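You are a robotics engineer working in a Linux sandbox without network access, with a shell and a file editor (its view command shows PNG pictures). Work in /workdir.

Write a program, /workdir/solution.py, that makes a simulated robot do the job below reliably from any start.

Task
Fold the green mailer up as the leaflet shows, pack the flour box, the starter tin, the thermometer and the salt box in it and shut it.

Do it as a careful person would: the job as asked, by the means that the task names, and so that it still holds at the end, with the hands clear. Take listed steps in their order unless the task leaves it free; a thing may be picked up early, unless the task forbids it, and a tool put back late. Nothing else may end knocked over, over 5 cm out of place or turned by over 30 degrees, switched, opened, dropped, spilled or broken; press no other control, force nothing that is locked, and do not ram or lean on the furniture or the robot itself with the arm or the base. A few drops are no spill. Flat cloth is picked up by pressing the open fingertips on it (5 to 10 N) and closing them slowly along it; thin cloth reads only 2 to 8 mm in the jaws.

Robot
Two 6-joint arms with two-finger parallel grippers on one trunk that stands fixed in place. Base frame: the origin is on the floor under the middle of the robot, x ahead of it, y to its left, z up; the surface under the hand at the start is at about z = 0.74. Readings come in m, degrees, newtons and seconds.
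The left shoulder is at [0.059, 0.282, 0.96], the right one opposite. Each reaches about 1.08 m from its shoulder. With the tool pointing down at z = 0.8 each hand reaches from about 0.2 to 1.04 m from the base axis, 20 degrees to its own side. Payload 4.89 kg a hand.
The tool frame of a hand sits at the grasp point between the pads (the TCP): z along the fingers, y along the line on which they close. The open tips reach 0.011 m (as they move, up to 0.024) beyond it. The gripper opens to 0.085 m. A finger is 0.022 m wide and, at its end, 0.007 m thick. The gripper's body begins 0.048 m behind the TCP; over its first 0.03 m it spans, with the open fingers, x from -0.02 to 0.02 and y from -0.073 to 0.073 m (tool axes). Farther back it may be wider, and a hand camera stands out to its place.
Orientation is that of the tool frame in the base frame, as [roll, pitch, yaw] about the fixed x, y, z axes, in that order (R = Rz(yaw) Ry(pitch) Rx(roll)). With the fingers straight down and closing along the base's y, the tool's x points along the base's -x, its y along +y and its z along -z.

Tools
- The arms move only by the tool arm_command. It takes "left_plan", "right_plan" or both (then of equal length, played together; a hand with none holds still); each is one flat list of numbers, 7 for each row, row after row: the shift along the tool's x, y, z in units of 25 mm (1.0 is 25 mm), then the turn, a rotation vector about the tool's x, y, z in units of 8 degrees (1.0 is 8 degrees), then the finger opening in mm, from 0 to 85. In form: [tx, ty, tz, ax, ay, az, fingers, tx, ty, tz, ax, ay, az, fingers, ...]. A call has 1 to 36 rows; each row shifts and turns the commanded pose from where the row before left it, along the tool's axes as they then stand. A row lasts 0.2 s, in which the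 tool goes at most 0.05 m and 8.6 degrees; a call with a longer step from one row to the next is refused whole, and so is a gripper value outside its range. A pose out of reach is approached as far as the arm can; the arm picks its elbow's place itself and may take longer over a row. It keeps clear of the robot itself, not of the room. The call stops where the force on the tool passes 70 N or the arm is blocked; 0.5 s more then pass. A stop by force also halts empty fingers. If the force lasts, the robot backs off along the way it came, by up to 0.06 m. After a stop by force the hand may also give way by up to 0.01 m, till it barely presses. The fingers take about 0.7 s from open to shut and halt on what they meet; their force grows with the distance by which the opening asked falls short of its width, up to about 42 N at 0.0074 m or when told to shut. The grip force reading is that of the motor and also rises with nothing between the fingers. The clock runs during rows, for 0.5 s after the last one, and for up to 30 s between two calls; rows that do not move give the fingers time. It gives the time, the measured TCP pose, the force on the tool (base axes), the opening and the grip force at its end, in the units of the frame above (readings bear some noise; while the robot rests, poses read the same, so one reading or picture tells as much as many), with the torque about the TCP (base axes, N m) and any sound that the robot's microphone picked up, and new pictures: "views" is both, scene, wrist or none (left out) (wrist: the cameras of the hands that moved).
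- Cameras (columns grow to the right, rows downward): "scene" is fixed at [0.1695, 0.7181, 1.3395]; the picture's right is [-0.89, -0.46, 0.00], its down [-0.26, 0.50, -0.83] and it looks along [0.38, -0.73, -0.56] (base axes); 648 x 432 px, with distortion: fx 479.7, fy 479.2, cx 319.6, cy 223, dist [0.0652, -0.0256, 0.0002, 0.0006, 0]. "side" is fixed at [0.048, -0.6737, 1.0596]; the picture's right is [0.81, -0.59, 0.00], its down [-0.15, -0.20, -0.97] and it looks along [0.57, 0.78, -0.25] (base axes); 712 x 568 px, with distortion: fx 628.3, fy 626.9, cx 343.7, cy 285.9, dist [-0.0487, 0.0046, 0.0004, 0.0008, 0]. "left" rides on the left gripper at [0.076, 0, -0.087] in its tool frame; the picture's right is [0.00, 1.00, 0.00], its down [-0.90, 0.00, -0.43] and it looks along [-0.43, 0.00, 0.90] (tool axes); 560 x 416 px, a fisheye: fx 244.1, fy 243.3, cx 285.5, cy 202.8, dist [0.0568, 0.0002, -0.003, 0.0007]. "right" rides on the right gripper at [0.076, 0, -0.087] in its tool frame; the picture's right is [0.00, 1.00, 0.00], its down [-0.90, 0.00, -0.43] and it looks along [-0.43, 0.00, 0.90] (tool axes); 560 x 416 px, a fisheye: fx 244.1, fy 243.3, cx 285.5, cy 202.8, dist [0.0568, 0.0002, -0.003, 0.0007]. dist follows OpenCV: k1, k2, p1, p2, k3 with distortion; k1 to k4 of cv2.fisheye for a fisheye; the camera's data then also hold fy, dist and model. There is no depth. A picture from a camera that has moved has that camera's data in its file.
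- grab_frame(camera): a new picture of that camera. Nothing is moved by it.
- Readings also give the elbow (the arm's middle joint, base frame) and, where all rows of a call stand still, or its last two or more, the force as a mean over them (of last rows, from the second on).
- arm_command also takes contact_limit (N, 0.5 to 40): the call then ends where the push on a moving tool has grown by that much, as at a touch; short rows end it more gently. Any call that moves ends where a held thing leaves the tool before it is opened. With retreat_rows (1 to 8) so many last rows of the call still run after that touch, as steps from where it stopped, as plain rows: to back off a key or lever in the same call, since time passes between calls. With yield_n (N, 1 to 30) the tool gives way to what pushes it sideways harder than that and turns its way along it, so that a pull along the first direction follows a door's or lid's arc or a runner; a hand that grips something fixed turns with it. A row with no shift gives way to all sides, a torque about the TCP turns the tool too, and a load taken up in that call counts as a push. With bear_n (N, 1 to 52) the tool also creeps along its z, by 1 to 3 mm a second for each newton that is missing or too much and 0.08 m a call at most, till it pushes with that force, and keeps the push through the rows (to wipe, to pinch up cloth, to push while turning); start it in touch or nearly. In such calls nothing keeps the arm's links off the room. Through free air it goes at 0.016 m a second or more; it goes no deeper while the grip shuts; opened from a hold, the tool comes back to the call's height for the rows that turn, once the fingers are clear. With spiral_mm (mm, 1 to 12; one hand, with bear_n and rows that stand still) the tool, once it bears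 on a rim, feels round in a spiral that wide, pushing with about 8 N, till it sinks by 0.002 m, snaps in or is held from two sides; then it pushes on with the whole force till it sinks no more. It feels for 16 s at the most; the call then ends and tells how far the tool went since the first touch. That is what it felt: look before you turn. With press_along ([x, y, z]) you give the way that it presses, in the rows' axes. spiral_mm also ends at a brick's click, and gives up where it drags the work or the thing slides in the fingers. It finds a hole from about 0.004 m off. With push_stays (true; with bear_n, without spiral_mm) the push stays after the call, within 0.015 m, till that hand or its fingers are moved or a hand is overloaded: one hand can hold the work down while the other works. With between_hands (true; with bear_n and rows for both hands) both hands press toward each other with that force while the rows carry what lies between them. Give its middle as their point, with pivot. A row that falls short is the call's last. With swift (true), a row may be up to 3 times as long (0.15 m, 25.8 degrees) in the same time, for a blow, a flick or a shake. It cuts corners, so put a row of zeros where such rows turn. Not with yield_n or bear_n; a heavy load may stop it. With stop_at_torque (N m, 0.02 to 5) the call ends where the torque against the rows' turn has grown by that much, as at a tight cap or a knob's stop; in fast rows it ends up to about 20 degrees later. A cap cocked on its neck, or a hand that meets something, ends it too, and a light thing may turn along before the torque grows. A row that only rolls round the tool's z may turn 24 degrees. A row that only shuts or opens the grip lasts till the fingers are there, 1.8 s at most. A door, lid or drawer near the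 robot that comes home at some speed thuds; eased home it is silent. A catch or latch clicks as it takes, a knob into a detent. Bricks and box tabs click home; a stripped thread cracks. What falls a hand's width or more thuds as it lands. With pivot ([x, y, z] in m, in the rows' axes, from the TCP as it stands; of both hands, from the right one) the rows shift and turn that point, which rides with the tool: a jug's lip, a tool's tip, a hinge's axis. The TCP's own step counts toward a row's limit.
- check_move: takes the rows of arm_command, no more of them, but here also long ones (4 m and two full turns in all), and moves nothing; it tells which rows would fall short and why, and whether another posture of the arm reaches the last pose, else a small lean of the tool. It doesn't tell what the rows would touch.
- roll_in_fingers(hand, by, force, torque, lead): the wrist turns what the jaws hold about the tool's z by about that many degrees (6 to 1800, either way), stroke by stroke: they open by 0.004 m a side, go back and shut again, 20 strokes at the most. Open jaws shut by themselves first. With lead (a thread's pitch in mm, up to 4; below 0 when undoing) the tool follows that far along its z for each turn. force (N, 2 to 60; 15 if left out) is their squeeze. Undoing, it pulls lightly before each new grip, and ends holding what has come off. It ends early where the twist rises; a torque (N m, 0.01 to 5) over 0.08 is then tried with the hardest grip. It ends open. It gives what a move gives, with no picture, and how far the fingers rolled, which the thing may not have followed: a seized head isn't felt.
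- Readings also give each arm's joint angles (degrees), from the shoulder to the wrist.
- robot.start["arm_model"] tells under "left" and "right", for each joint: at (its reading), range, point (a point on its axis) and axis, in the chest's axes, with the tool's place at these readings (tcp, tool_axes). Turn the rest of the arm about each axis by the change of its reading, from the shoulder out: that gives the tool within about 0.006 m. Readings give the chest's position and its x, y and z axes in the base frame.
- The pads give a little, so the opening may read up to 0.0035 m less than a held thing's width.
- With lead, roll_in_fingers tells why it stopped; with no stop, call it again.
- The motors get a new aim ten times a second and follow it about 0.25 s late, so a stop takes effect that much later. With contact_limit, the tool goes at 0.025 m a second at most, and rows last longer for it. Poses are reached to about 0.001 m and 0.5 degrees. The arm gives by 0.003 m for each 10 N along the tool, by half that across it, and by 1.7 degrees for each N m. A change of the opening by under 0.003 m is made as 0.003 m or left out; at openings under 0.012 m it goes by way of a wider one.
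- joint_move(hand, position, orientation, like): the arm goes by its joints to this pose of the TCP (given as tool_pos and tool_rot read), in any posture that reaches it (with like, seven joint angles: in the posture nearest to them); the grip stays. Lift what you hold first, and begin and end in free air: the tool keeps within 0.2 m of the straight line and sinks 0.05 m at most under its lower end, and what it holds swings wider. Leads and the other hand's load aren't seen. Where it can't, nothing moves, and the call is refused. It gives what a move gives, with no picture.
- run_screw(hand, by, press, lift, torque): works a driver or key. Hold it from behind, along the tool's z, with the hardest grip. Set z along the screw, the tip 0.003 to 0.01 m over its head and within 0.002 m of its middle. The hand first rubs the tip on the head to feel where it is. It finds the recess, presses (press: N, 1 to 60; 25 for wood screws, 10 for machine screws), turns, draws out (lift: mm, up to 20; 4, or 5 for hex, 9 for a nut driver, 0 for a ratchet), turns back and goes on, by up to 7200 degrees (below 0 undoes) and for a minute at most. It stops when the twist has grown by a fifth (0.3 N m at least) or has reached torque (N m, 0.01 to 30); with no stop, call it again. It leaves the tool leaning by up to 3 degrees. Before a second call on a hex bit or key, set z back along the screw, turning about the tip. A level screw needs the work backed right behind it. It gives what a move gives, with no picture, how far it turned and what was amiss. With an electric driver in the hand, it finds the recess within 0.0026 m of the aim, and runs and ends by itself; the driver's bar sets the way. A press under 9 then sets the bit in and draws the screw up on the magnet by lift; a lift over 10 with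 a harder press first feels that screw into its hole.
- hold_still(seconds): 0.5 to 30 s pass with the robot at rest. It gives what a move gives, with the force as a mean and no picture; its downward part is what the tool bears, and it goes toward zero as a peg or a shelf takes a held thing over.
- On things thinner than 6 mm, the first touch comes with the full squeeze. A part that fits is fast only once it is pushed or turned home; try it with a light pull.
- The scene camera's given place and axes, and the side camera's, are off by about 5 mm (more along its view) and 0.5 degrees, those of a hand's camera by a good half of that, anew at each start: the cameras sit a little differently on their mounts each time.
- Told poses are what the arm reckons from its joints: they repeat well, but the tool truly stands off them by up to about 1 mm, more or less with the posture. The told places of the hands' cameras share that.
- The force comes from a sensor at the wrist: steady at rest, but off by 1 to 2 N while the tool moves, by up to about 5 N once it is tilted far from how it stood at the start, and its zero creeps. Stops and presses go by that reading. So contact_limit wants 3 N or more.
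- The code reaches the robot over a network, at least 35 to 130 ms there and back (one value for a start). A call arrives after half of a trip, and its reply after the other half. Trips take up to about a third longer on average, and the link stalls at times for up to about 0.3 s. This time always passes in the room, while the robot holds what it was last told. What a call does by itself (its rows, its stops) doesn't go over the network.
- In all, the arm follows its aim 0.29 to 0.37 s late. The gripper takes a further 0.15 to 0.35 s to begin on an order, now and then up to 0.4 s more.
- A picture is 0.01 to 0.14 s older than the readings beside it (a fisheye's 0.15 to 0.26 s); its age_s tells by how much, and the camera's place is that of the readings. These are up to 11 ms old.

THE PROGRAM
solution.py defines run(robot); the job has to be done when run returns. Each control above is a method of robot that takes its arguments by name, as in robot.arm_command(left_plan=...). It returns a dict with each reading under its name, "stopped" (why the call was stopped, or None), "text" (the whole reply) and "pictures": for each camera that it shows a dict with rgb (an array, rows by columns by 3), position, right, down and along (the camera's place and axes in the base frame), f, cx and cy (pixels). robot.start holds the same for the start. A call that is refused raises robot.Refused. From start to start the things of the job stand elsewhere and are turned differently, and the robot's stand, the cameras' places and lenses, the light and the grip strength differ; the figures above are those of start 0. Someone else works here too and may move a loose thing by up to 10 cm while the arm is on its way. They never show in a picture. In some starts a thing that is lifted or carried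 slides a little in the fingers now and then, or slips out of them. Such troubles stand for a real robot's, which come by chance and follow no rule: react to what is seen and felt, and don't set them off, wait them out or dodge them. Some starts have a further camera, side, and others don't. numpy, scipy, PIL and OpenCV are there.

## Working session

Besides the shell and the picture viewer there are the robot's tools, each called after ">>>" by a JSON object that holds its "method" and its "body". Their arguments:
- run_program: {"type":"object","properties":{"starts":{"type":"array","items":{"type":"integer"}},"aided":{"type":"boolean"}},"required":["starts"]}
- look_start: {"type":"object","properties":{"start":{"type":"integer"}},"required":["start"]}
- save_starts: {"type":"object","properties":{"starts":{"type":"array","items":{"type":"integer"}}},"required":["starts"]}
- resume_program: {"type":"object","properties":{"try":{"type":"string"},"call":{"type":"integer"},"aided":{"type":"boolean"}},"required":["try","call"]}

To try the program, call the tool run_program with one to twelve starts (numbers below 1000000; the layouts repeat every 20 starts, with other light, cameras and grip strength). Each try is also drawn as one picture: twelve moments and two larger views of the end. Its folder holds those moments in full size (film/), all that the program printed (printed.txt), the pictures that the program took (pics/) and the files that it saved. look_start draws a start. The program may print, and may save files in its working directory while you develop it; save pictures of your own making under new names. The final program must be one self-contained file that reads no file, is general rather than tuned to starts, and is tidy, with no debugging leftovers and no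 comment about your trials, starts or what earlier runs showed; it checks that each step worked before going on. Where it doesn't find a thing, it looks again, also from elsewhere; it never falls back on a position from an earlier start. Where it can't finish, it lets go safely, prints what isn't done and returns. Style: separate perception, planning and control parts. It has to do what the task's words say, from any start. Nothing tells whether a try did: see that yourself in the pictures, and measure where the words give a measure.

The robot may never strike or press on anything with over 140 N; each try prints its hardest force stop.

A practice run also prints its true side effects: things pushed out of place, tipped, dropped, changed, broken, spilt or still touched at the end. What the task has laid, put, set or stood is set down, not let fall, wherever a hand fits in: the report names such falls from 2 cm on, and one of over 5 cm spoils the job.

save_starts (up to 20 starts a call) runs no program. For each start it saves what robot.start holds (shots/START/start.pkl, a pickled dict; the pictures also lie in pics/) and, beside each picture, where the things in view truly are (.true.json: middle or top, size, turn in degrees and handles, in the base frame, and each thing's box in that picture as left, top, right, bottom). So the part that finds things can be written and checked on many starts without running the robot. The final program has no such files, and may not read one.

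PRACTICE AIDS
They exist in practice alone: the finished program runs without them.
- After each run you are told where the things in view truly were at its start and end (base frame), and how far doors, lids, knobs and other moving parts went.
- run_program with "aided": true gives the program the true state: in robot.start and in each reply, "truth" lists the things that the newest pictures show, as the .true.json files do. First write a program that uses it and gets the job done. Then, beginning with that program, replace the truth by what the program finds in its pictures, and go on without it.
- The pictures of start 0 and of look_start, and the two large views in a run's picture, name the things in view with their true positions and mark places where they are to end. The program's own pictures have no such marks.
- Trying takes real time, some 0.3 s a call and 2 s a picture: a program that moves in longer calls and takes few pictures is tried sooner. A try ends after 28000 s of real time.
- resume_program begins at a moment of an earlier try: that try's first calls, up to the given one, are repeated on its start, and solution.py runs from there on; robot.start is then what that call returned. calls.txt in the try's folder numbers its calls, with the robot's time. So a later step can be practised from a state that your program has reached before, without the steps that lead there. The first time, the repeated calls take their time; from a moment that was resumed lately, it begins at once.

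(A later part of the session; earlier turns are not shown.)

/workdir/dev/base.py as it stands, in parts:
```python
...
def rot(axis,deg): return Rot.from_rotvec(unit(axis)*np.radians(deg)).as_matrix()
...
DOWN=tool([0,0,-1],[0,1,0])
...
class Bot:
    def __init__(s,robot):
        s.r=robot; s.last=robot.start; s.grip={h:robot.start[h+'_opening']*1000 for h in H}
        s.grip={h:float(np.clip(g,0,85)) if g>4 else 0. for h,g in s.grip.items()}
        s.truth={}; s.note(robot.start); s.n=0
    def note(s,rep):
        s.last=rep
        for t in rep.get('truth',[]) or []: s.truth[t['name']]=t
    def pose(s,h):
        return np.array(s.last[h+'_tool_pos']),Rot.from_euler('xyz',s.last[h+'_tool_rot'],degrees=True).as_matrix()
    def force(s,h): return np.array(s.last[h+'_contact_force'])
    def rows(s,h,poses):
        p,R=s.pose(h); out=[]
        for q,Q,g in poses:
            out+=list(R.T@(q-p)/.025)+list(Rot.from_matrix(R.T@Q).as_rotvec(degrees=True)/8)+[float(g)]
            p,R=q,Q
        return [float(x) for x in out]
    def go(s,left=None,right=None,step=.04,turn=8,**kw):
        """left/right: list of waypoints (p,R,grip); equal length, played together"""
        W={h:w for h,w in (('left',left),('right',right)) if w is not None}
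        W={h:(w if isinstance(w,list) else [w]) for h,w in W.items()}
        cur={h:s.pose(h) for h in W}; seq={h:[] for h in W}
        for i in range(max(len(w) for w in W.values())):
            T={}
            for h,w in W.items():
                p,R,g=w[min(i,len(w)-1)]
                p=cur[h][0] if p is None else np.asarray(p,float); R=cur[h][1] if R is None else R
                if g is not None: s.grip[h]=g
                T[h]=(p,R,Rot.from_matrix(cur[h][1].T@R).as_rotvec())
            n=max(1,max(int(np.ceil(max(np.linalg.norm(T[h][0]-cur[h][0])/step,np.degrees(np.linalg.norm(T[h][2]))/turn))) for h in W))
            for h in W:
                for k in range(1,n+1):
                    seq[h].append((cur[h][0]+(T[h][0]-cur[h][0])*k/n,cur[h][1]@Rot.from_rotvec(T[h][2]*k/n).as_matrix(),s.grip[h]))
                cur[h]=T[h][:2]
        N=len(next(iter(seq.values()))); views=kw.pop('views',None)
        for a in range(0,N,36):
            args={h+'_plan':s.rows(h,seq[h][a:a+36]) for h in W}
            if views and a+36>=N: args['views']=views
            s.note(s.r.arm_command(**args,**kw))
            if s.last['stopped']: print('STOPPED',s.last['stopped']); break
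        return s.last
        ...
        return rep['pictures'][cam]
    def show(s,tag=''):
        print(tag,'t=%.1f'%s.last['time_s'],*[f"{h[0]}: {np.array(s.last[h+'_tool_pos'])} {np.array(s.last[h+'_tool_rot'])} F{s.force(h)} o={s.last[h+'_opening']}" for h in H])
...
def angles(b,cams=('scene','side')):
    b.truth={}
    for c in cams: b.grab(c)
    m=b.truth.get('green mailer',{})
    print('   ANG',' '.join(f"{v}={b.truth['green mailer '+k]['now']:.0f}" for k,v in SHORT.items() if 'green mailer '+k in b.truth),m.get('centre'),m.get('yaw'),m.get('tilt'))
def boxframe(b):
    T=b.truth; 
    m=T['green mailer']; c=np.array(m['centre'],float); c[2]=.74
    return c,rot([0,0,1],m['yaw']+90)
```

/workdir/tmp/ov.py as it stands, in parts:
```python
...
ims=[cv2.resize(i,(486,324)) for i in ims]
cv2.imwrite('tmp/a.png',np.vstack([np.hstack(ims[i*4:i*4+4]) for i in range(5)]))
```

>>> {"method": "run_program", "body": {"starts": [13], "aided": true}}

```text
start 13: the program ran to its end; ended at 23 s after 26 calls; force stops 0; side effects: starter kit is still touched; picture: runs/003_start13/film.png
truly, at the start (base frame, m): green mailer middle [0.477, 0.023, 0.741], turned -91.0 degrees; flour box middle [0.673, 0.245, 0.748], turned -170.0 degrees; green mailer inside top [0.481, 0.022, 0.743], turned -91.0 degrees; starter tin middle [0.379, 0.282, 0.749], turned 147.0 degrees; thermometer middle [0.525, -0.288, 0.748], turned 8.0 degrees; salt box middle [0.377, -0.371, 0.748], turned 166.0 degrees; green mailer right inner wall middle [0.474, -0.164, 0.741], turned to 0.0 degrees (shut 90.0, open 0.0); green mailer right wall top middle [0.474, -0.132, 0.741], turned to 0.0 degrees (shut 90.0, open 0.0); letter o block middle [0.522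, -0.465, 0.753], turned -170.0 degrees; green mailer right back ear middle [0.557, -0.092, 0.741], turned to 0.0 degrees (shut 90.0, open 0.0); green mailer right outer wall middle [0.475, -0.1, 0.741], turned to -0.0 degrees (shut 90.0, open 0.0); green mailer right lid wing middle [0.64, -0.083, 0.741], turned to 0.0 degrees (shut 90.0, open 0.0); letter h block middle [0.452, -0.475, 0.753], turned -87.0 degrees; warmer lid middle [0.637, 0.48, 0.755], turned -90.0 degrees; green mailer left lid wing middle [0.643, 0.123, 0.741], turned to 0.0 degrees (shut 90.0, open 0.0); green mailer right front ear middle [0.393, -0.09, 0.741], turned to -0.0 degrees (shut 90.0, open 0.0)
truly, at the end (base frame, m): green mailer middle [0.476, 0.022, 0.742], turned -91.0 degrees; flour box middle [0.673, 0.245, 0.748], turned -170.0 degrees; green mailer inside top [0.48, 0.022, 0.743], turned -91.0 degrees; starter tin middle [0.379, 0.282, 0.749], turned 147.0 degrees; thermometer middle [0.525, -0.288, 0.748], turned 8.0 degrees; salt box middle [0.377, -0.371, 0.748], turned 166.0 degrees; green mailer left outer wall middle [0.478, 0.145, 0.742], turned to 0.0 degrees (shut 90.0, open 0.0); green mailer left back ear middle [0.56, 0.134, 0.742], turned to 0.0 degrees (shut 90.0, open 0.0); green mailer front wall middle [0.393, 0.024, 0.742], turned to -0.0 degrees (shut 90.0, open 0.0); green mailer left wall top middle [0.479, 0.177, 0.742], turned to -0.0 degrees (shut 90.0, open 0.0); green mailer right front ear middle [0.392, -0.09, 0.742], turned to 0.0 degrees (shut 90.0, open 0.0); green mailer back wall middle [0.559, 0.021, 0.741], turned to 0.0 degrees (shut 90.0, open 0.0); green mailer left front ear middle [0.397, 0.137, 0.742], turned to 0.0 degrees (shut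 90.0, open 0.0); green mailer left inner wall middle [0.48, 0.209, 0.742], turned to -0.0 degrees (shut 90.0, open 0.0); green mailer right outer wall middle [0.474, -0.1, 0.742], turned to 0.0 degrees (shut 90.0, open 0.0); green mailer left lid wing middle [0.643, 0.122, 0.742], turned to 0.0 degrees (shut 90.0, open 0.0)
truly, parts that move: green mailer right inner wall turns from 90 (shut) to 0 (open) degrees: 0 at the start, 0 to 0 on the way, 0 at the end; green mailer right wall top turns from 90 (shut) to 0 (open) degrees: 0 at the start, 0 to 0 on the way, 0 at the end; green mailer right back ear turns from 90 (shut) to 0 (open) degrees: 0 at the start, 0 to 0 on the way, 0 at the end; green mailer right outer wall turns from 90 (shut) to 0 (open) degrees: -0 at the start, -0 to -0 on the way, 0 at the end; green mailer right lid wing turns from 90 (shut) to 0 (open) degrees: 0 at the start, 0 to 0 on the way, 0 at the end; green mailer left lid wing turns from 90 (shut) to 0 (open) degrees: 0 at the start, 0 to 0 on the way, 0 at the end; green mailer right front ear turns from 90 (shut) to 0 (open) degrees: -0 at the start, -0 to -0 on the way, 0 at the end; green mailer left outer wall turns from 90 (shut) to 0 (open) degrees: -0 at the start, -0 to -0 on the way, 0 at the end
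9.8   0.  -91. ] F[-0.3 -0.3  0.7] o=0.0
zero rows t=12.2 l: [0.4978 0.1031 0.7688] [179.7  25.1  89. ] F[-2.6  0.5  8.2] o=0.0 r: [ 0.3464 -0.0253  0.7642] [179.8   0.  -91. ] F[-0.3 -0.3  0.4] o=0.0
zero rows t=13.6 l: [0.4978 0.1031 0.7688] [179.7  25.1  89. ] F[-2.6  0.4  8.2] o=0.0 r: [ 0.3464 -0.0253  0.7642] [179.8   0.  -91. ] F[-0.2 -0.6  0.4] o=0.0
tip 0.024349999999999983
 t=14.5 l: [0.4978 0.1031 0.7688] [179.7  25.1  89. ] F[-2.4  0.4  7.9] o=0.0 r: [ 0.3463 -0.0252  0.765 ] [179.8   0.  -91. ] F[ 0.3 -1.2  0.5] o=0.0
STOPPED stopped in row 1 (right hand): the force on the tool changed by as much as was asked; the commanded pose now lies on the row's line, as far along as the tool got
edge t=16.0 l: [0.4979 0.1032 0.7691] [179.8  25.   89. ] F[-0.7  0.   2.1] o=0.0 r: [ 0.3598 -0.0248  0.7666] [-179.9    0.1  -91.1] F[ 2.8 -1.1  4.2] o=0.0
 t=17.1 l: [0.4978 0.1032 0.7691] [179.7  25.   89. ] F[-0.1  0.1  1.3] o=0.0 r: [ 0.3597 -0.0247  0.7665] [-179.9    0.1  -91.1] F[ 2.1 -1.1  4.8] o=0.0
x -116.44965485478623
3 t=18.0 l: [0.4978 0.1032 0.7691] [179.7  25.   89. ] F[0.  0.  1.2] o=0.0 r: [ 0.3587 -0.0246  0.7666] [180.   0. -91.] F[ 0.1 -1.   1.2] o=0.0
   ANG F=-0 B=0 lfe=0 lbe=0 rfe=0 lo=0 lt=-0 li=-0 ro=0 lw=0 [0.476, 0.022, 0.742] -91.0 0
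6 t=19.0 l: [0.4978 0.1032 0.7691] [179.7  25.   89. ] F[-0.2  0.2  1.1] o=0.0 r: [ 0.3609 -0.0254  0.7706] [179.9   0.1 -91. ] F[-0.1 -0.7 -0.7] o=0.0
   ANG F=-0 B=0 lfe=0 lbe=0 rfe=0 lo=0 lt=-0 li=-0 ro=0 lw=0 [0.476, 0.022, 0.742] -91.0 0
10 t=20.1 l: [0.4978 0.1032 0.7691] [179.7  25.   89. ] F[-1.   0.1  2.1] o=0.0 r: [ 0.3604 -0.0249  0.7759] [179.9   0.  -91. ] F[ 0.4 -0.8 -0.4] o=0.0
   ANG F=-0 B=0 lfe=0 lbe=0 rfe=0 lo=0 lt=-0 li=-0 ro=0 lw=0 [0.476, 0.022, 0.742] -91.0 0
15 t=21.1 l: [0.4978 0.1032 0.7691] [179.7  25.   89. ] F[-0.4  0.3  1.3] o=0.0 r: [ 0.3623 -0.0252  0.7798] [-179.7   -0.3  -91. ] F[ 0.1 -1.   0.1] o=0.0
   ANG F=-0 B=0 lfe=0 lbe=0 rfe=0 lo=0 lt=-0 li=-0 ro=0 lw=0 [0.476, 0.022, 0.742] -91.0 0
20 t=22.1 l: [0.4978 0.1032 0.7691] [179.7  25.   89. ] F[-0.4  0.5  1.6] o=0.0 r: [ 0.3631 -0.0244  0.7849] [179.9   0.1 -91. ] F[ 0.1 -0.3 -0.6] o=0.0
   ANG F=-0 B=0 lfe=0 lbe=0 rfe=0 lo=0 lt=-0 li=-0 ro=0 lw=0 [0.476, 0.022, 0.742] -91.0 0
30 t=23.1 l: [0.4978 0.1032 0.7691] [179.7  25.   89. ] F[-0.6  0.3  1.9] o=0.0 r: [ 0.368  -0.0251  0.7947] [179.9   0.  -91. ] F[-0.9 -0.4 -0.4] o=0.0
   ANG F=-0 B=0 lfe=0 lbe=0 rfe=0 lo=0 lt=-0 li=-0 ro=0 lw=0 [0.476, 0.022, 0.742] -91.0 0
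```

```bash
cd /workdir; head -12 runs/003_start13/printed.txt | cut -c1-250; ls runs/003_start13/pics | grep png; cat > dev/sheet.py <<'E'
import sys,cv2,numpy as np,glob
# usage: sheet.py run cols scale name1 name2 ... (name[:x0,y0,x1,y1])
run=glob.glob(f'runs/{sys.argv[1]}*')[0]; cols=int(sys.argv[2]); Wd=int(sys.argv[3]); ims=[]
for n in sys.argv[4:]:
    crop=None
    if ':' in n: n,c=n.split(':'); crop=list(map(int,c.split(',')))
    for f in sorted(glob.glob(f'{run}/{n}.png') if '/' in n else glob.glob(f'{run}/pics/{n}.png')):
        im=cv2.imread(f)
        if crop: im=im[crop[1]:crop[3],crop[0]:crop[2]]
        im=cv2.resize(im,(Wd,int(Wd*im.shape[0]/im.shape[1])),interpolation=cv2.INTER_CUBIC if Wd>im.shape[1] else cv2.INTER_AREA)
        cv2.putText(im,f.split('/')[-1][:-4],(3,14),0,.5,(0,255,255),1); ims.append(im)
h=max(i.shape[0] for i in ims); ims=[np.pad(i,((0,h-i.shape[0]),(0,0),(0,0))) for i in ims]
while len(ims)%cols: ims.append(ims[0]*0)
cv2.imwrite('tmp/a.png',np.vstack([np.hstack(ims[i:i+cols]) for i in range(0,len(ims),cols)]))
E
python3 dev/sheet.py 003 2 640 001_right 001_scene 002_side 008_right
```

```text
 t=3.3 l: [0.4987 0.1024 0.8617] [179.7  25.   89. ] F[-0.1  0.2  0.6] o=0.0 r: [ 0.3458 -0.0245  0.8646] [-179.8    0.1  -91. ] F[ 0.1 -0.9 -0.2] o=0.0
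 t=4.7 l: [0.4979 0.1029 0.7819] [-179.5   25.1   89.3] F[-0.5  0.1  0.5] o=0.0 r: [ 0.3462 -0.0255  0.7793] [179.7  -0.1 -91. ] F[ 0.5 -1.   0.5] o=0.0
STOPPED stopped in row 1 (right hand): the force on the tool changed by as much as was asked; the commanded pose now lies on the row's line, as far along as the tool got
table t=6.3 l: [0.4979 0.1031 0.7819] [-179.5   25.    89.4] F[0.  0.1 0.4] o=0.0 r: [ 0.3466 -0.0251  0.7642] [179.8   0.  -91. ] F[0.2 0.  1.4] o=0.0
 t=7.4 l: [0.4978 0.1031 0.7819] [-179.5   25.    89.4] F[-0.1 -0.1  0.5] o=0.0 r: [ 0.3465 -0.0253  0.7642] [179.8   0.  -91. ] F[ 0.1 -0.5  0.5] o=0.0
STOPPED stopped in row 1 (left hand): the force on the tool changed by as much as was asked; the commanded pose now lies on the row's line, as far along as the tool got
base t=8.9 l: [0.4981 0.1031 0.7691] [-179.5   25.    89.4] F[-0.1  0.4  0.7] o=0.0 r: [ 0.3464 -0.0253  0.7642] [179.8   0.  -91. ] F[-0.5 -0.3  0.3] o=0.0
base+3 t=9.9 l: [0.4978 0.1031 0.7688] [179.7  25.1  89. ] F[-2.9  0.6  8.5] o=0.0 r: [ 0.3463 -0.0253  0.7642] [179.8   0.  -91. ] F[-0.6 -0.4  0.5] o=0.0
 t=10.9 l: [0.4978 0.1031 0.7688] [179.7  25.1  89. ] F[-2.6  0.4  8.1] o=0.0 r: [ 0.3464 -0.0253  0.7642] [179.8   0.  -91. ] F[-0.3 -0.3  0.7] o=0.0
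zero rows t=12.2 l: [0.4978 0.1031 0.7688] [179.7  25.1  89. ] F[-2.6  0.5  8.2] o=0.0 r: [ 0.3464 -0.0253  0.7642] [179.8   0.  -91. ] F[-0.3 -0.3  0.4] o=0.0
zero rows t=13.6 l: [0.4978 0.1031 0.7688] [179.7  25.1  89. ] F[-2.6  0.4  8.2] o=0.0 r: [ 0.3464 -0.0253  0.7642] [179.8   0.  -91. ] F[-0.2 -0.6  0.4] o=0.0
tip 0.024349999999999983
000_left.png
000_right.png
000_scene.png
000_side.png
013_right.png
013_scene.png
016_side.png
018_side.png
020_side.png
023_side.png
025_side.png
027_side.png
028_right.png
029_left.pngTraceback (most recent call last):
  File "/workdir/dev/sheet.py", line 12, in <module>
    h=max(i.shape[0] for i in ims); ims=[np.pad(i,((0,h-i.shape[0]),(0,0),(0,0))) for i in ims]
ValueError: max() iterable argument is empty
```

View /workdir/tmp/a.png

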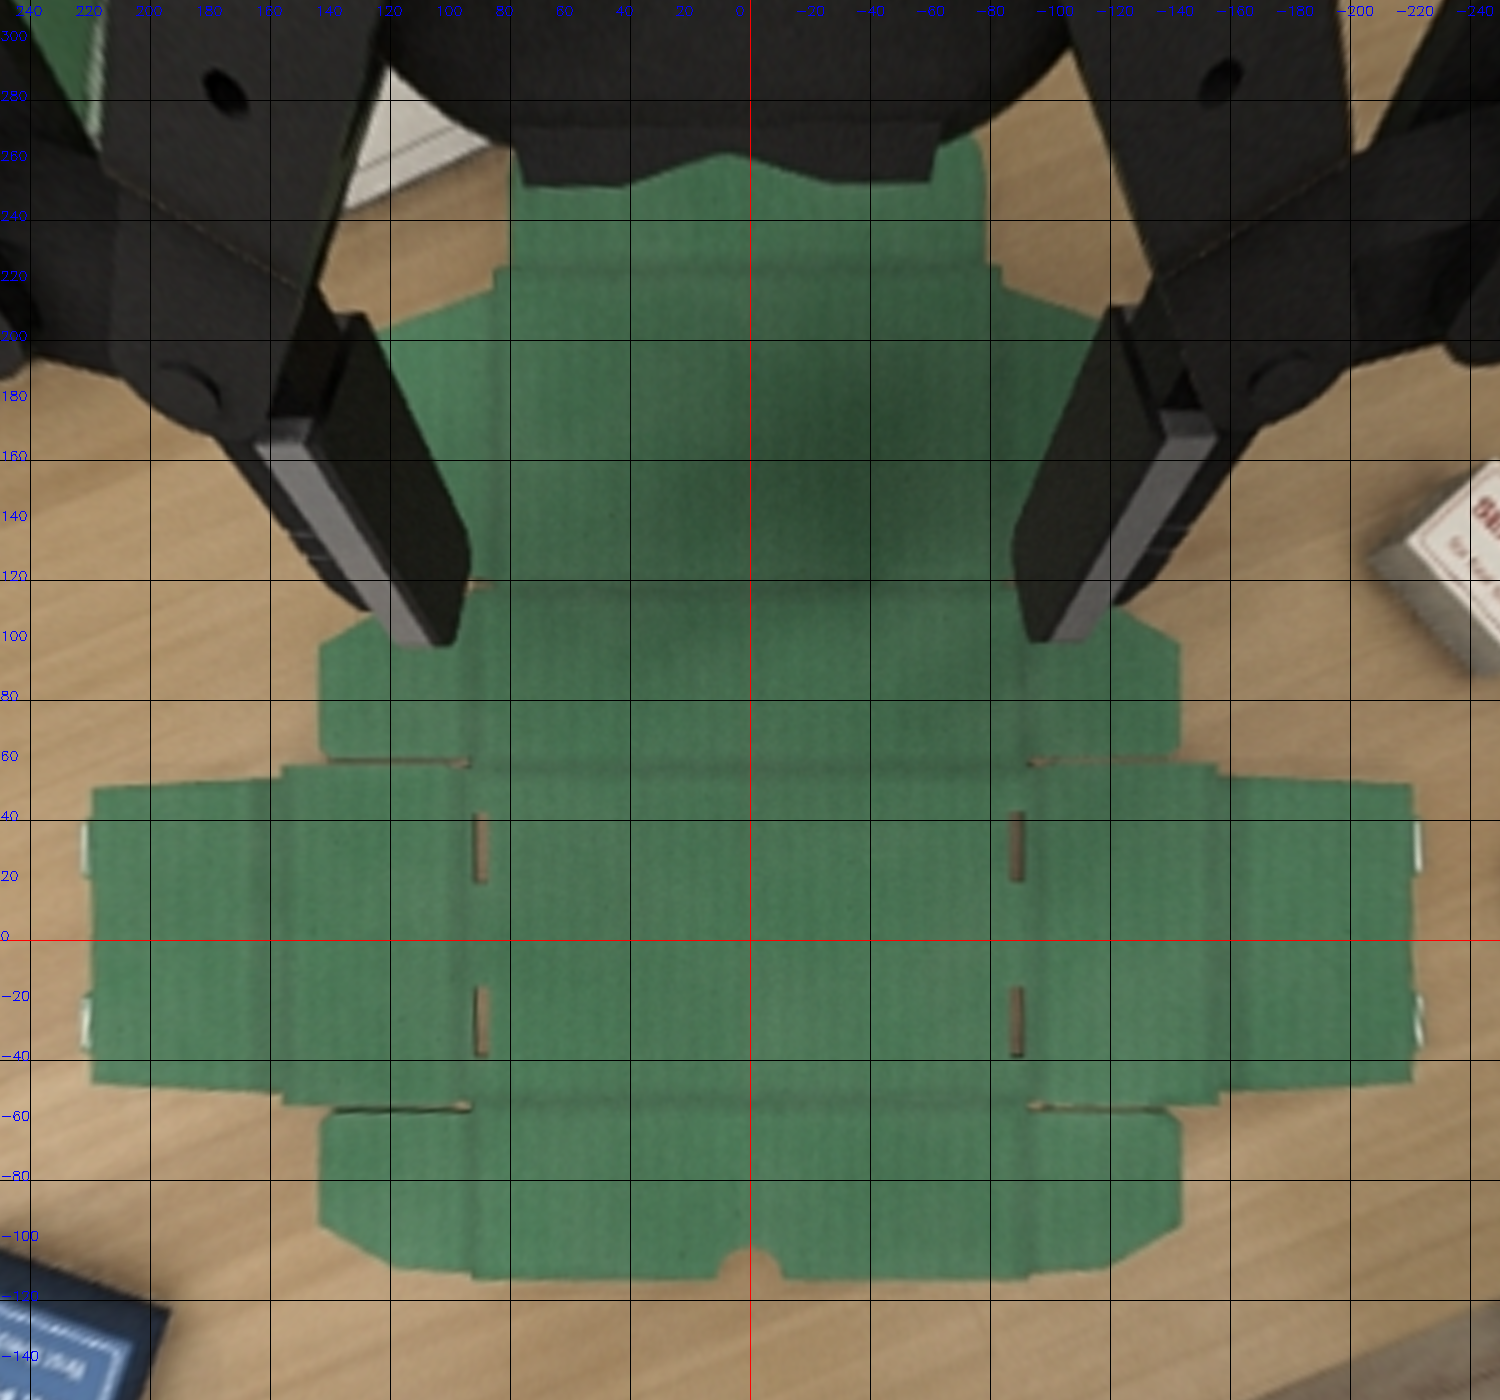

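```bash
cd /workdir; python3 dev/sheet.py 003 2 600 013_right:180,170,400,330 016_side 013_scene 028_right
```

```text
(no output)
```

View /workdir/tmp/a.png

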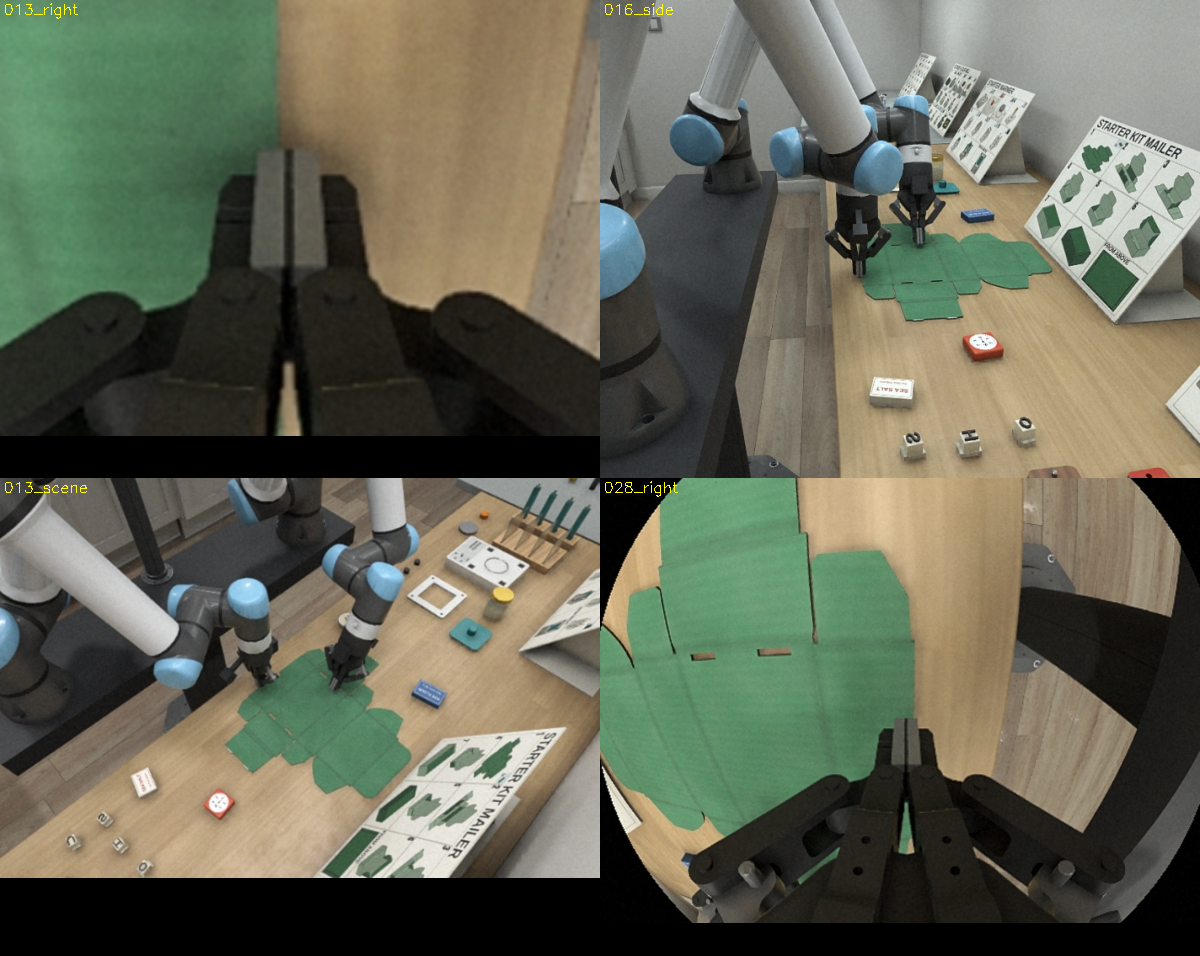

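```bash
cd /workdir; python3 - <<'E'
s=open('dev/base.py').read()
s=s.replace("s.truth={}; s.note(robot.start); s.n=0","s.truth={}; s.note(robot.start); s.n=0; s.cmd={h:s.pose(h) for h in H}")
s=s.replace("p,R=s.pose(h); out=[]","p,R=s.cmd[h]; out=[]")
s=s.replace("        return [float(x) for x in out]","        s.cmd[h]=(p,R)\n        return [float(x) for x in out]")
s=s.replace("cur={h:s.pose(h) for h in W}","cur={h:s.cmd[h] for h in W}")
s=s.replace("print('STOPPED',s.last['stopped']); break","print('STOPPED',s.last['stopped'][:110]); s.cmd={h:s.pose(h) for h in H}; break")
s=s.replace("""    def show(s,tag=''):""","""    def rest(s,t=.5): s.note(s.r.hold_still(seconds=t))
    def brief(s,h,tag,c,Z):
        p,R=s.pose(h); f=lambda v:' '.join('%.1f'%x for x in v)
        print(tag,h[0],'p',f(Z.T@(p-c)*1000),'| err',f(Z.T@(p-s.cmd[h][0])*1000),'| F',f(Z.T@s.force(h)))
    def show(s,tag=''):""")
open('dev/base.py','w').write(s)
E
cat > dev/e3.py <<'E'
def run(robot):
    b=Bot(robot)
    c,Z=boxframe(b); W=lambda *p: c+Z@np.array(p)/1000
    RL=Z@rot([1,0,0],-25)@rot([0,0,1],-90)@DOWN
    tip=lambda p,R,d=.0242: p-R[:,2]*d
    b.go(left=(tip(W(20,70,100),RL),RL,0),right=(W(-130,-50,130),Z@DOWN,0))
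    b.go(left=(tip(W(20,70,20),RL),RL,0))
    b.go(left=(tip(W(20,70,2.5),RL),RL,0),step=.004); b.brief('left','hold',c,Z)
    def trial(name,R,g,off,z0,y=-50):
        P=lambda x,z: W(x,y,z)-R@np.array(off)/1000
        b.go(right=[(P(-120,40),R,g)]*3)
        b.go(right=(P(-120,10),R,g)); b.go(right=(P(-120,z0),R,g),step=.003); b.rest(); b.brief('right',name,c,Z)
        for x in (-114,-112,-111,-110,-109,-108,-106):
            b.go(right=(P(x,z0),R,g)); b.rest(); b.brief('right',f' {x}',c,Z)
        r=58.5
        for a in (3,6,12):
            t=np.radians(a)
            b.go(right=(P(-106+r*(1-np.cos(t)),z0+r*np.sin(t)),R,g),step=.002); b.brief('right',f' a{a}',c,Z)
        angles(b,['side'])
        b.go(right=(P(-120,15),R,g)); b.go(right=(P(-120,40),R,g))
    trial('side',Z@DOWN,0,(-11,0,24.2),0.2)
    trial('back',Z@rot([0,0,1],90)@DOWN,0,(0,-7,24.2),0.2)
    trial('inner',Z@rot([0,1,0],-4)@rot([0,0,1],90)@DOWN,85,(0,42.5,11),0.6)
E
cat dev/base.py dev/e3.py > solution.py
```

```text
(no output)
```

>>> {"method": "run_program", "body": {"starts": [13], "aided": true}}

```text
start 13: the program ran to its end; ended at 83 s after 75 calls; force stops 0; side effects: starter kit is still touched; picture: runs/004_start13/film.png
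truly, at the start (base frame, m): green mailer middle [0.477, 0.023, 0.741], turned -91.0 degrees; flour box middle [0.673, 0.245, 0.748], turned -170.0 degrees; green mailer inside top [0.481, 0.022, 0.743], turned -91.0 degrees; starter tin middle [0.379, 0.282, 0.749], turned 147.0 degrees; thermometer middle [0.525, -0.288, 0.748], turned 8.0 degrees; salt box middle [0.377, -0.371, 0.748], turned 166.0 degrees; green mailer right inner wall middle [0.474, -0.164, 0.741], turned to 0.0 degrees (shut 90.0, open 0.0); green mailer right wall top middle [0.474, -0.132, 0.741], turned to 0.0 degrees (shut 90.0, open 0.0); letter o block middle [0.522, -0.465, 0.753], turned -170.0 degrees; green mailer right back ear middle [0.557, -0.092, 0.741], turned to 0.0 degrees (shut 90.0, open 0.0); green mailer right outer wall middle [0.475, -0.1, 0.741], turned to -0.0 degrees (shut 90.0, open 0.0); green mailer right lid wing middle [0.64, -0.083, 0.741], turned to 0.0 degrees (shut 90.0, open 0.0); letter h block middle [0.452, -0.475, 0.753], turned -87.0 degrees; warmer lid middle [0.637, 0.48, 0.755], turned -90.0 degrees; green mailer left lid wing middle [0.643, 0.123, 0.741], turned to 0.0 degrees (shut 90.0, open 0.0); green mailer right front ear middle [0.393, -0.09, 0.741], turned to -0.0 degrees (shut 90.0, open 0.0)
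truly, at the end (base frame, m): green mailer middle [0.481, 0.022, 0.741], turned -89.0 degrees; flour box middle [0.673, 0.245, 0.748], turned -170.0 degrees; green mailer inside top [0.485, 0.022, 0.743], turned -89.0 degrees; starter tin middle [0.379, 0.282, 0.749], turned 147.0 degrees; thermometer middle [0.525, -0.288, 0.748], turned 8.0 degrees; salt box middle [0.377, -0.371, 0.748], turned 166.0 degrees; green mailer left outer wall middle [0.478, 0.144, 0.741], turned to 0.0 degrees (shut 90.0, open 0.0); green mailer front wall middle [0.398, 0.02, 0.742], turned to 1.3 degrees (shut 90.0, open 0.0); green mailer left back ear middle [0.56, 0.137, 0.742], turned to 0.0 degrees (shut 90.0, open 0.0); green mailer left wall top middle [0.478, 0.176, 0.742], turned to -0.0 degrees (shut 90.0, open 0.0); green mailer right front ear middle [0.402, -0.094, 0.742], turned to 0.0 degrees (shut 90.0, open 0.0); green mailer back wall middle [0.564, 0.023, 0.741], turned to 0.0 degrees (shut 90.0, open 0.0); green mailer left front ear middle [0.397, 0.133, 0.742], turned to 0.0 degrees (shut 90.0, open 0.0); green mailer left inner wall middle [0.477, 0.208, 0.742], turned to -0.0 degrees (shut 90.0, open 0.0); green mailer right outer wall middle [0.484, -0.101, 0.742], turned to -0.0 degrees (shut 90.0, open 0.0); green mailer right wall top middle [0.484, -0.133, 0.742], turned to -0.0 degrees (shut 90.0, open 0.0)
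truly, parts that move: green mailer right inner wall turns from 90 (shut) to 0 (open) degrees: 0 at the start, 0 to 0 on the way, 0 at the end; green mailer right wall top turns from 90 (shut) to 0 (open) degrees: 0 at the start, 0 to 0 on the way, -0 at the end; green mailer right back ear turns from 90 (shut) to 0 (open) degrees: 0 at the start, 0 to 0 on the way, 0 at the end; green mailer right outer wall turns from 90 (shut) to 0 (open) degrees: -0 at the start, -0 to -0 on the way, -0 at the end; green mailer right lid wing turns from 90 (shut) to 0 (open) degrees: 0 at the start, 0 to 0 on the way, 0 at the end; green mailer left lid wing turns from 90 (shut) to 0 (open) degrees: 0 at the start, 0 to 0 on the way, 0 at the end; green mailer right front ear turns from 90 (shut) to 0 (open) degrees: -0 at the start, -0 to -0 on the way, 0 at the end; green mailer left outer wall turns from 90 (shut) to 0 (open) degrees: -0 at the start, -0 to -0 on the way, 0 at the end
hold l p 19.8 80.1 28.6 | err -0.2 -0.2 4.2 | F -2.6 0.6 12.7
side r p -131.1 -50.2 24.7 | err -0.1 -0.2 0.3 | F -0.1 -0.4 0.1
 -114 r p -124.9 -50.4 24.9 | err 0.1 -0.4 0.5 | F 0.1 -0.9 -0.2
 -112 r p -123.4 -50.4 25.0 | err -0.4 -0.4 0.6 | F -0.6 -0.8 0.1
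 -111 r p -122.5 -50.3 25.2 | err -0.5 -0.3 0.8 | F -2.1 -0.9 0.0
 -110 r p -121.8 -50.5 25.0 | err -0.8 -0.5 0.6 | F -2.7 -1.3 0.2
 -109 r p -121.0 -50.7 25.1 | err -1.0 -0.7 0.7 | F -2.2 -1.4 0.3
 -108 r p -119.2 -50.0 25.6 | err -0.2 0.0 1.2 | F -2.0 -0.9 0.1
 -106 r p -117.7 -50.5 25.0 | err -0.7 -0.5 0.6 | F -3.0 -1.5 1.0
 a3 r p -116.9 -50.5 28.0 | err -0.0 -0.5 0.5 | F -0.9 -0.1 -0.3
 a6 r p -117.0 -50.3 30.2 | err -0.4 -0.3 -0.3 | F 0.2 -0.7 -0.2
 a12 r p -116.0 -50.7 36.6 | err -0.3 -0.7 0.0 | F 0.1 -0.3 -0.1
   ANG F=1 B=0 lfe=0 lbe=0 rfe=0 lo=0 lt=-0 li=-0 ro=0 lw=0 [0.481, 0.022, 0.741] -89.0 0
back r p -127.2 -50.3 24.9 | err -0.2 -0.3 0.5 | F 0.1 -0.6 0.6
 -114 r p -121.8 -50.1 25.1 | err -0.8 -0.1 0.7 | F -0.6 0.3 0.6
 -112 r p -119.2 -50.0 24.2 | err -0.2 0.0 -0.2 | F 0.4 -0.6 0.9
 -111 r p -118.3 -50.2 24.5 | err -0.3 -0.2 0.1 | F -0.4 -0.6 0.6
 -110 r p -117.3 -50.2 24.6 | err -0.3 -0.2 0.2 | F -0.4 -0.5 0.7
 -109 r p -116.0 -50.1 24.7 | err -0.0 -0.1 0.3 | F -0.4 -0.5 0.4
 -108 r p -114.8 -50.0 24.8 | err 0.2 -0.0 0.4 | F 0.0 -0.1 0.1
 -106 r p -113.6 -50.1 24.8 | err -0.6 -0.1 0.4 | F -0.6 -0.1 0.3
 a3 r p -113.5 -50.2 28.2 | err -0.6 -0.2 0.7 | F 0.0 -0.3 -0.5
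 a6 r p -113.8 -50.1 30.3 | err -1.2 -0.1 -0.2 | F 0.0 -0.6 0.2
 a12 r p -112.4 -49.7 36.2 | err -0.6 0.3 -0.4 | F -0.1 -1.2 -0.9
   ANG F=1 B=0 lfe=0 lbe=0 rfe=0 lo=0 lt=-0 li=-0 ro=-0 lw=0 [0.481, 0.022, 0.741] -89.0 0
inner r p -79.3 -50.4 14.8 | err -1.0 -0.4 0.3 | F 0.1 -0.5 0.4
 -114 r p -73.7 -50.4 14.8 | err -1.4 -0.4 0.3 | F -0.4 -0.9 0.0
 -112 r p -70.8 -50.2 14.7 | err -0.5 -0.2 0.2 | F -0.4 0.5 0.4
 -111 r p -70.8 -50.2 14.7 | err -1.5 -0.2 0.2 | F -1.0 0.4 0.1
 -110 r p -69.6 -50.2 14.9 | err -1.3 -0.2 0.4 | F -0.9 -0.2 0.4
 -109 r p -68.4 -50.3 15.0 | err -1.1 -0.3 0.5 | F -0.5 -0.3 0.1
 -108 r p -67.1 -50.4 15.0 | err -0.8 -0.4 0.5 | F -0.2 -0.0 0.1
 -106 r p -65.7 -50.3 15.2 | err -1.4 -0.3 0.7 | F -0.4 -0.0 0.1
 a3 r p -65.3 -49.8 18.0 | err -1.0 0.2 0.4 | F -0.1 -0.5 -0.3
 a6 r p -65.0 -50.4 21.3 | err -1.0 -0.4 0.6 | F -0.4 -0.1 0.0
 a12 r p -63.8 -50.4 26.9 | err -0.7 -0.4 0.2 | F 0.0 -0.1 0.3
   ANG F=1 B=0 lfe=0 lbe=0 rfe=0 lo=0 lt=-0 li=-0 ro=-0 rt=-0 [0.481, 0.022, 0.741] -89.0 0
```

```bash
cd /workdir; head -24 runs/004*/printed.txt
```

```text
hold l p 19.8 80.1 28.6 | err -0.2 -0.2 4.2 | F -2.6 0.6 12.7
side r p -131.1 -50.2 24.7 | err -0.1 -0.2 0.3 | F -0.1 -0.4 0.1
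 -114 r p -124.9 -50.4 24.9 | err 0.1 -0.4 0.5 | F 0.1 -0.9 -0.2
 -112 r p -123.4 -50.4 25.0 | err -0.4 -0.4 0.6 | F -0.6 -0.8 0.1
 -111 r p -122.5 -50.3 25.2 | err -0.5 -0.3 0.8 | F -2.1 -0.9 0.0
 -110 r p -121.8 -50.5 25.0 | err -0.8 -0.5 0.6 | F -2.7 -1.3 0.2
 -109 r p -121.0 -50.7 25.1 | err -1.0 -0.7 0.7 | F -2.2 -1.4 0.3
 -108 r p -119.2 -50.0 25.6 | err -0.2 0.0 1.2 | F -2.0 -0.9 0.1
 -106 r p -117.7 -50.5 25.0 | err -0.7 -0.5 0.6 | F -3.0 -1.5 1.0
 a3 r p -116.9 -50.5 28.0 | err -0.0 -0.5 0.5 | F -0.9 -0.1 -0.3
 a6 r p -117.0 -50.3 30.2 | err -0.4 -0.3 -0.3 | F 0.2 -0.7 -0.2
 a12 r p -116.0 -50.7 36.6 | err -0.3 -0.7 0.0 | F 0.1 -0.3 -0.1
   ANG F=1 B=0 lfe=0 lbe=0 rfe=0 lo=0 lt=-0 li=-0 ro=0 lw=0 [0.481, 0.022, 0.741] -89.0 0
back r p -127.2 -50.3 24.9 | err -0.2 -0.3 0.5 | F 0.1 -0.6 0.6
 -114 r p -121.8 -50.1 25.1 | err -0.8 -0.1 0.7 | F -0.6 0.3 0.6
 -112 r p -119.2 -50.0 24.2 | err -0.2 0.0 -0.2 | F 0.4 -0.6 0.9
 -111 r p -118.3 -50.2 24.5 | err -0.3 -0.2 0.1 | F -0.4 -0.6 0.6
 -110 r p -117.3 -50.2 24.6 | err -0.3 -0.2 0.2 | F -0.4 -0.5 0.7
 -109 r p -116.0 -50.1 24.7 | err -0.0 -0.1 0.3 | F -0.4 -0.5 0.4
 -108 r p -114.8 -50.0 24.8 | err 0.2 -0.0 0.4 | F 0.0 -0.1 0.1
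 -106 r p -113.6 -50.1 24.8 | err -0.6 -0.1 0.4 | F -0.6 -0.1 0.3
 a3 r p -113.5 -50.2 28.2 | err -0.6 -0.2 0.7 | F 0.0 -0.3 -0.5
 a6 r p -113.8 -50.1 30.3 | err -1.2 -0.1 -0.2 | F 0.0 -0.6 0.2
 a12 r p -112.4 -49.7 36.2 | err -0.6 0.3 -0.4 | F -0.1 -1.2 -0.9
```

```bash
cd /workdir; cat > dev/e4.py <<'E'
def run(robot):
    b=Bot(robot)
    c,Z=boxframe(b); W=lambda *p: c+Z@np.array(p)/1000
    RL=Z@rot([1,0,0],-35)@rot([0,0,1],-90)@DOWN
    tip=lambda p,R,off: p-R@np.array(off)/1000
    o=(11,0,20)
    b.go(left=(tip(W(10,55,100),RL,o),RL,50),right=(W(-130,-25,130),Z@DOWN,0))
    b.go(left=(tip(W(10,55,15),RL,o),RL,50))
    b.go(left=(tip(W(10,55,-5),RL,o),RL,50),contact_limit=4); b.brief('left','touch',c,Z)
    b.go(left=(b.pose('left')[0]-[0,0,.008],RL,50),step=.002); b.brief('left','hold',c,Z)
    R=Z@DOWN; off=(-11,0,24.2); y=-25; g=0; z0=0
    P=lambda x,z: tip(W(x,y,z),R,off)
    b.go(right=(P(-120,10),R,g)); b.go(right=(P(-116,z0),R,g),step=.003); b.rest()
    for x in (-112,-111,-110):
        b.go(right=(P(x,z0),R,g)); b.rest(); b.brief('right',f' {x}',c,Z)
    r=55.5
    def arc(a,r): t=np.radians(a); return P(-54.5-r*np.cos(t),z0+r*np.sin(t))
    last=0
    for a in (3,6,12,20,30,45,60):
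        b.go(right=[(arc(q,r),R,g) for q in np.arange(last+1.5,a+.1,1.5)]); b.brief('right',f' a{a}',c,Z); last=a
        angles(b,['side'])
    b.go(right=(P(-100,40),R,g),step=.005); angles(b,['side'])
    b.go(right=(P(-100,35),R,g),step=.005)
    for x,z in ((-70,40),(-56,40),(-45,40),(-35,35),(-25,28),(-20,20)):
        b.go(right=(P(x,z),R,g),step=.005); b.rest(); b.brief('right',f' push',c,Z); angles(b,['side'])
        b.go(right=[(P(-60,max(z,35)),R,g),(P(-100,35),R,g)],step=.01); angles(b,['side'])
    b.rest(10); angles(b)
    b.rest(30); angles(b)
E
cat dev/base.py dev/e4.py > solution.py
```

```text
(no output)
```

>>> {"method": "run_program", "body": {"starts": [13], "aided": true}}

```text
start 13: the program ran to its end; ended at 116 s after 66 calls; force stops 0; side effects: starter kit is still touched; picture: runs/005_start13/film.png
truly, at the start (base frame, m): green mailer middle [0.477, 0.023, 0.741], turned -91.0 degrees; flour box middle [0.673, 0.245, 0.748], turned -170.0 degrees; green mailer inside top [0.481, 0.022, 0.743], turned -91.0 degrees; starter tin middle [0.379, 0.282, 0.749], turned 147.0 degrees; thermometer middle [0.525, -0.288, 0.748], turned 8.0 degrees; salt box middle [0.377, -0.371, 0.748], turned 166.0 degrees; green mailer right inner wall middle [0.474, -0.164, 0.741], turned to 0.0 degrees (shut 90.0, open 0.0); green mailer right wall top middle [0.474, -0.132, 0.741], turned to 0.0 degrees (shut 90.0, open 0.0); letter o block middle [0.522, -0.465, 0.753], turned -170.0 degrees; green mailer right back ear middle [0.557, -0.092, 0.741], turned to 0.0 degrees (shut 90.0, open 0.0); green mailer right outer wall middle [0.475, -0.1, 0.741], turned to -0.0 degrees (shut 90.0, open 0.0); green mailer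 right lid wing middle [0.64, -0.083, 0.741], turned to 0.0 degrees (shut 90.0, open 0.0); letter h block middle [0.452, -0.475, 0.753], turned -87.0 degrees; warmer lid middle [0.637, 0.48, 0.755], turned -90.0 degrees; green mailer left lid wing middle [0.643, 0.123, 0.741], turned to 0.0 degrees (shut 90.0, open 0.0); green mailer right front ear middle [0.393, -0.09, 0.741], turned to -0.0 degrees (shut 90.0, open 0.0)
truly, at the end (base frame, m): green mailer middle [0.477, 0.023, 0.741], turned -91.0 degrees; flour box middle [0.673, 0.245, 0.748], turned -170.0 degrees; green mailer inside top [0.481, 0.023, 0.743], turned -91.0 degrees; starter tin middle [0.379, 0.282, 0.749], turned 147.0 degrees; thermometer middle [0.525, -0.288, 0.748], turned 8.0 degrees; salt box middle [0.377, -0.371, 0.748], turned 166.0 degrees; green mailer front wall middle [0.394, 0.024, 0.742], turned to 1.1 degrees (shut 90.0, open 0.0); green mailer left outer wall middle [0.479, 0.145, 0.742], turned to 0.0 degrees (shut 90.0, open 0.0); green mailer left back ear middle [0.56, 0.135, 0.742], turned to 0.0 degrees (shut 90.0, open 0.0); green mailer back wall middle [0.56, 0.021, 0.741], turned to 0.0 degrees (shut 90.0, open 0.0); green mailer left wall top middle [0.479, 0.178, 0.742], turned to -0.0 degrees (shut 90.0, open 0.0); green mailer right front ear middle [0.394, -0.09, 0.742], turned to -0.0 degrees (shut 90.0, open 0.0); green mailer left front ear middle [0.397, 0.137, 0.742], turned to 0.0 degrees (shut 90.0, open 0.0); green mailer left inner wall middle [0.48, 0.209, 0.742], turned to -0.0 degrees (shut 90.0, open 0.0); green mailer right outer wall middle [0.475, -0.1, 0.741], turned to 0.0 degrees (shut 90.0, open 0.0); green mailer left lid wing middle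 [0.644, 0.123, 0.741], turned to 0.0 degrees (shut 90.0, open 0.0)
truly, parts that move: green mailer right inner wall turns from 90 (shut) to 0 (open) degrees: 0 at the start, 0 to 0 on the way, 0 at the end; green mailer right wall top turns from 90 (shut) to 0 (open) degrees: 0 at the start, 0 to 0 on the way, -0 at the end; green mailer right back ear turns from 90 (shut) to 0 (open) degrees: 0 at the start, 0 to 0 on the way, 0 at the end; green mailer right outer wall turns from 90 (shut) to 0 (open) degrees: -0 at the start, -0 to -0 on the way, 0 at the end; green mailer right lid wing turns from 90 (shut) to 0 (open) degrees: 0 at the start, 0 to 0 on the way, 0 at the end; green mailer left lid wing turns from 90 (shut) to 0 (open) degrees: 0 at the start, 0 to 0 on the way, 0 at the end; green mailer right front ear turns from 90 (shut) to 0 (open) degrees: -0 at the start, -0 to -0 on the way, -0 at the end; green mailer left outer wall turns from 90 (shut) to 0 (open) degrees: -0 at the start, -0 to -0 on the way, 0 at the end
2 -0.2 -0.3
   ANG F=1 B=0 lfe=0 lbe=0 rfe=-0 lo=0 lt=-0 li=-0 ro=-0 lw=0 [0.477, 0.023, 0.741] -91.0 0
 a20 r p -118.3 -25.4 42.5 | err -0.5 -0.4 -0.2 | F -0.6 -0.3 -0.3
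   ANG F=1 B=0 lfe=0 lbe=0 rfe=-0 lo=0 lt=-0 li=-0 ro=-0 lw=0 [0.477, 0.023, 0.741] -91.0 0
 a30 r p -114.0 -25.5 50.8 | err 0.1 -0.5 -0.3 | F 0.1 -0.3 0.3
   ANG F=1 B=0 lfe=0 lbe=0 rfe=-0 lo=0 lt=-0 li=-0 ro=-0 lw=0 [0.477, 0.023, 0.741] -91.0 0
 a45 r p -105.0 -25.2 63.1 | err -0.2 -0.2 -0.3 | F -0.3 -0.3 -0.5
   ANG F=1 B=0 lfe=0 lbe=0 rfe=-0 lo=0 lt=-0 li=-0 ro=-0 lw=0 [0.477, 0.023, 0.741] -91.0 0
 a60 r p -93.6 -25.5 71.9 | err -0.3 -0.5 -0.4 | F -0.5 -0.0 -0.6
   ANG F=1 B=0 lfe=0 lbe=0 rfe=-0 lo=0 lt=-0 li=-0 ro=-0 lw=0 [0.477, 0.023, 0.741] -91.0 0
   ANG F=1 B=0 lfe=0 lbe=0 rfe=-0 lo=0 lt=-0 li=-0 ro=-0 lw=0 [0.477, 0.023, 0.741] -91.0 0
 push r p -81.4 -25.4 63.9 | err -0.4 -0.4 -0.3 | F -1.1 0.1 -0.5
   ANG F=1 B=0 lfe=0 lbe=0 rfe=-0 lo=0 lt=-0 li=-0 ro=-0 lw=0 [0.477, 0.023, 0.741] -91.0 0
   ANG F=1 B=0 lfe=0 lbe=0 rfe=-0 lo=0 lt=-0 li=-0 ro=-0 lw=0 [0.477, 0.023, 0.741] -91.0 0
 push r p -66.9 -25.1 64.0 | err 0.1 -0.1 -0.2 | F -0.8 -0.4 0.0
   ANG F=1 B=0 lfe=0 lbe=0 rfe=-0 lo=0 lt=-0 li=-0 ro=-0 rt=-0 [0.477, 0.023, 0.741] -91.0 0
   ANG F=1 B=0 lfe=0 lbe=0 rfe=-0 lo=0 lt=-0 li=-0 ro=-0 lw=0 [0.477, 0.023, 0.741] -91.0 0
 push r p -55.6 -25.3 64.2 | err 0.4 -0.3 0.0 | F -0.3 -0.5 0.1
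   ANG F=1 B=0 lfe=0 lbe=0 rfe=-0 lo=0 lt=-0 li=-0 ro=-0 rt=-0 [0.477, 0.023, 0.741] -91.0 0
   ANG F=1 B=0 lfe=0 lbe=0 rfe=-0 lo=0 lt=-0 li=-0 ro=0 lw=0 [0.477, 0.023, 0.741] -91.0 0
 push r p -46.2 -25.3 59.7 | err -0.2 -0.3 0.5 | F -0.6 -0.2 -0.1
   ANG F=1 B=0 lfe=0 lbe=0 rfe=-0 lo=0 lt=-0 li=-0 ro=0 rt=-0 [0.477, 0.023, 0.741] -91.0 0
   ANG F=1 B=0 lfe=0 lbe=0 rfe=-0 lo=0 lt=-0 li=-0 ro=0 lw=0 [0.477, 0.023, 0.741] -91.0 0
 push r p -35.3 -24.9 52.9 | err 0.7 0.1 0.7 | F -0.3 -0.2 0.2
   ANG F=1 B=0 lfe=0 lbe=0 rfe=-0 lo=0 lt=-0 li=-0 ro=0 rt=-0 [0.477, 0.023, 0.741] -91.0 0
   ANG F=1 B=0 lfe=0 lbe=0 rfe=-0 lo=0 lt=-0 li=-0 ro=0 lw=0 [0.477, 0.023, 0.741] -91.0 0
 push r p -30.6 -25.3 44.7 | err 0.4 -0.3 0.5 | F -0.5 -0.5 0.7
   ANG F=1 B=0 lfe=0 lbe=0 rfe=-0 lo=0 lt=-0 li=-0 ro=0 rt=-0 [0.477, 0.023, 0.741] -91.0 0
   ANG F=1 B=0 lfe=0 lbe=0 rfe=-0 lo=0 lt=-0 li=-0 ro=0 lw=0 [0.477, 0.023, 0.741] -91.0 0
   ANG F=1 B=0 lfe=0 lbe=0 rfe=-0 lo=0 lt=-0 li=-0 ro=0 lw=0 [0.477, 0.023, 0.741] -91.0 0
   ANG F=1 B=0 lfe=0 lbe=0 rfe=-0 lo=0 lt=-0 li=-0 ro=0 lw=0 [0.477, 0.023, 0.741] -91.0 0
```

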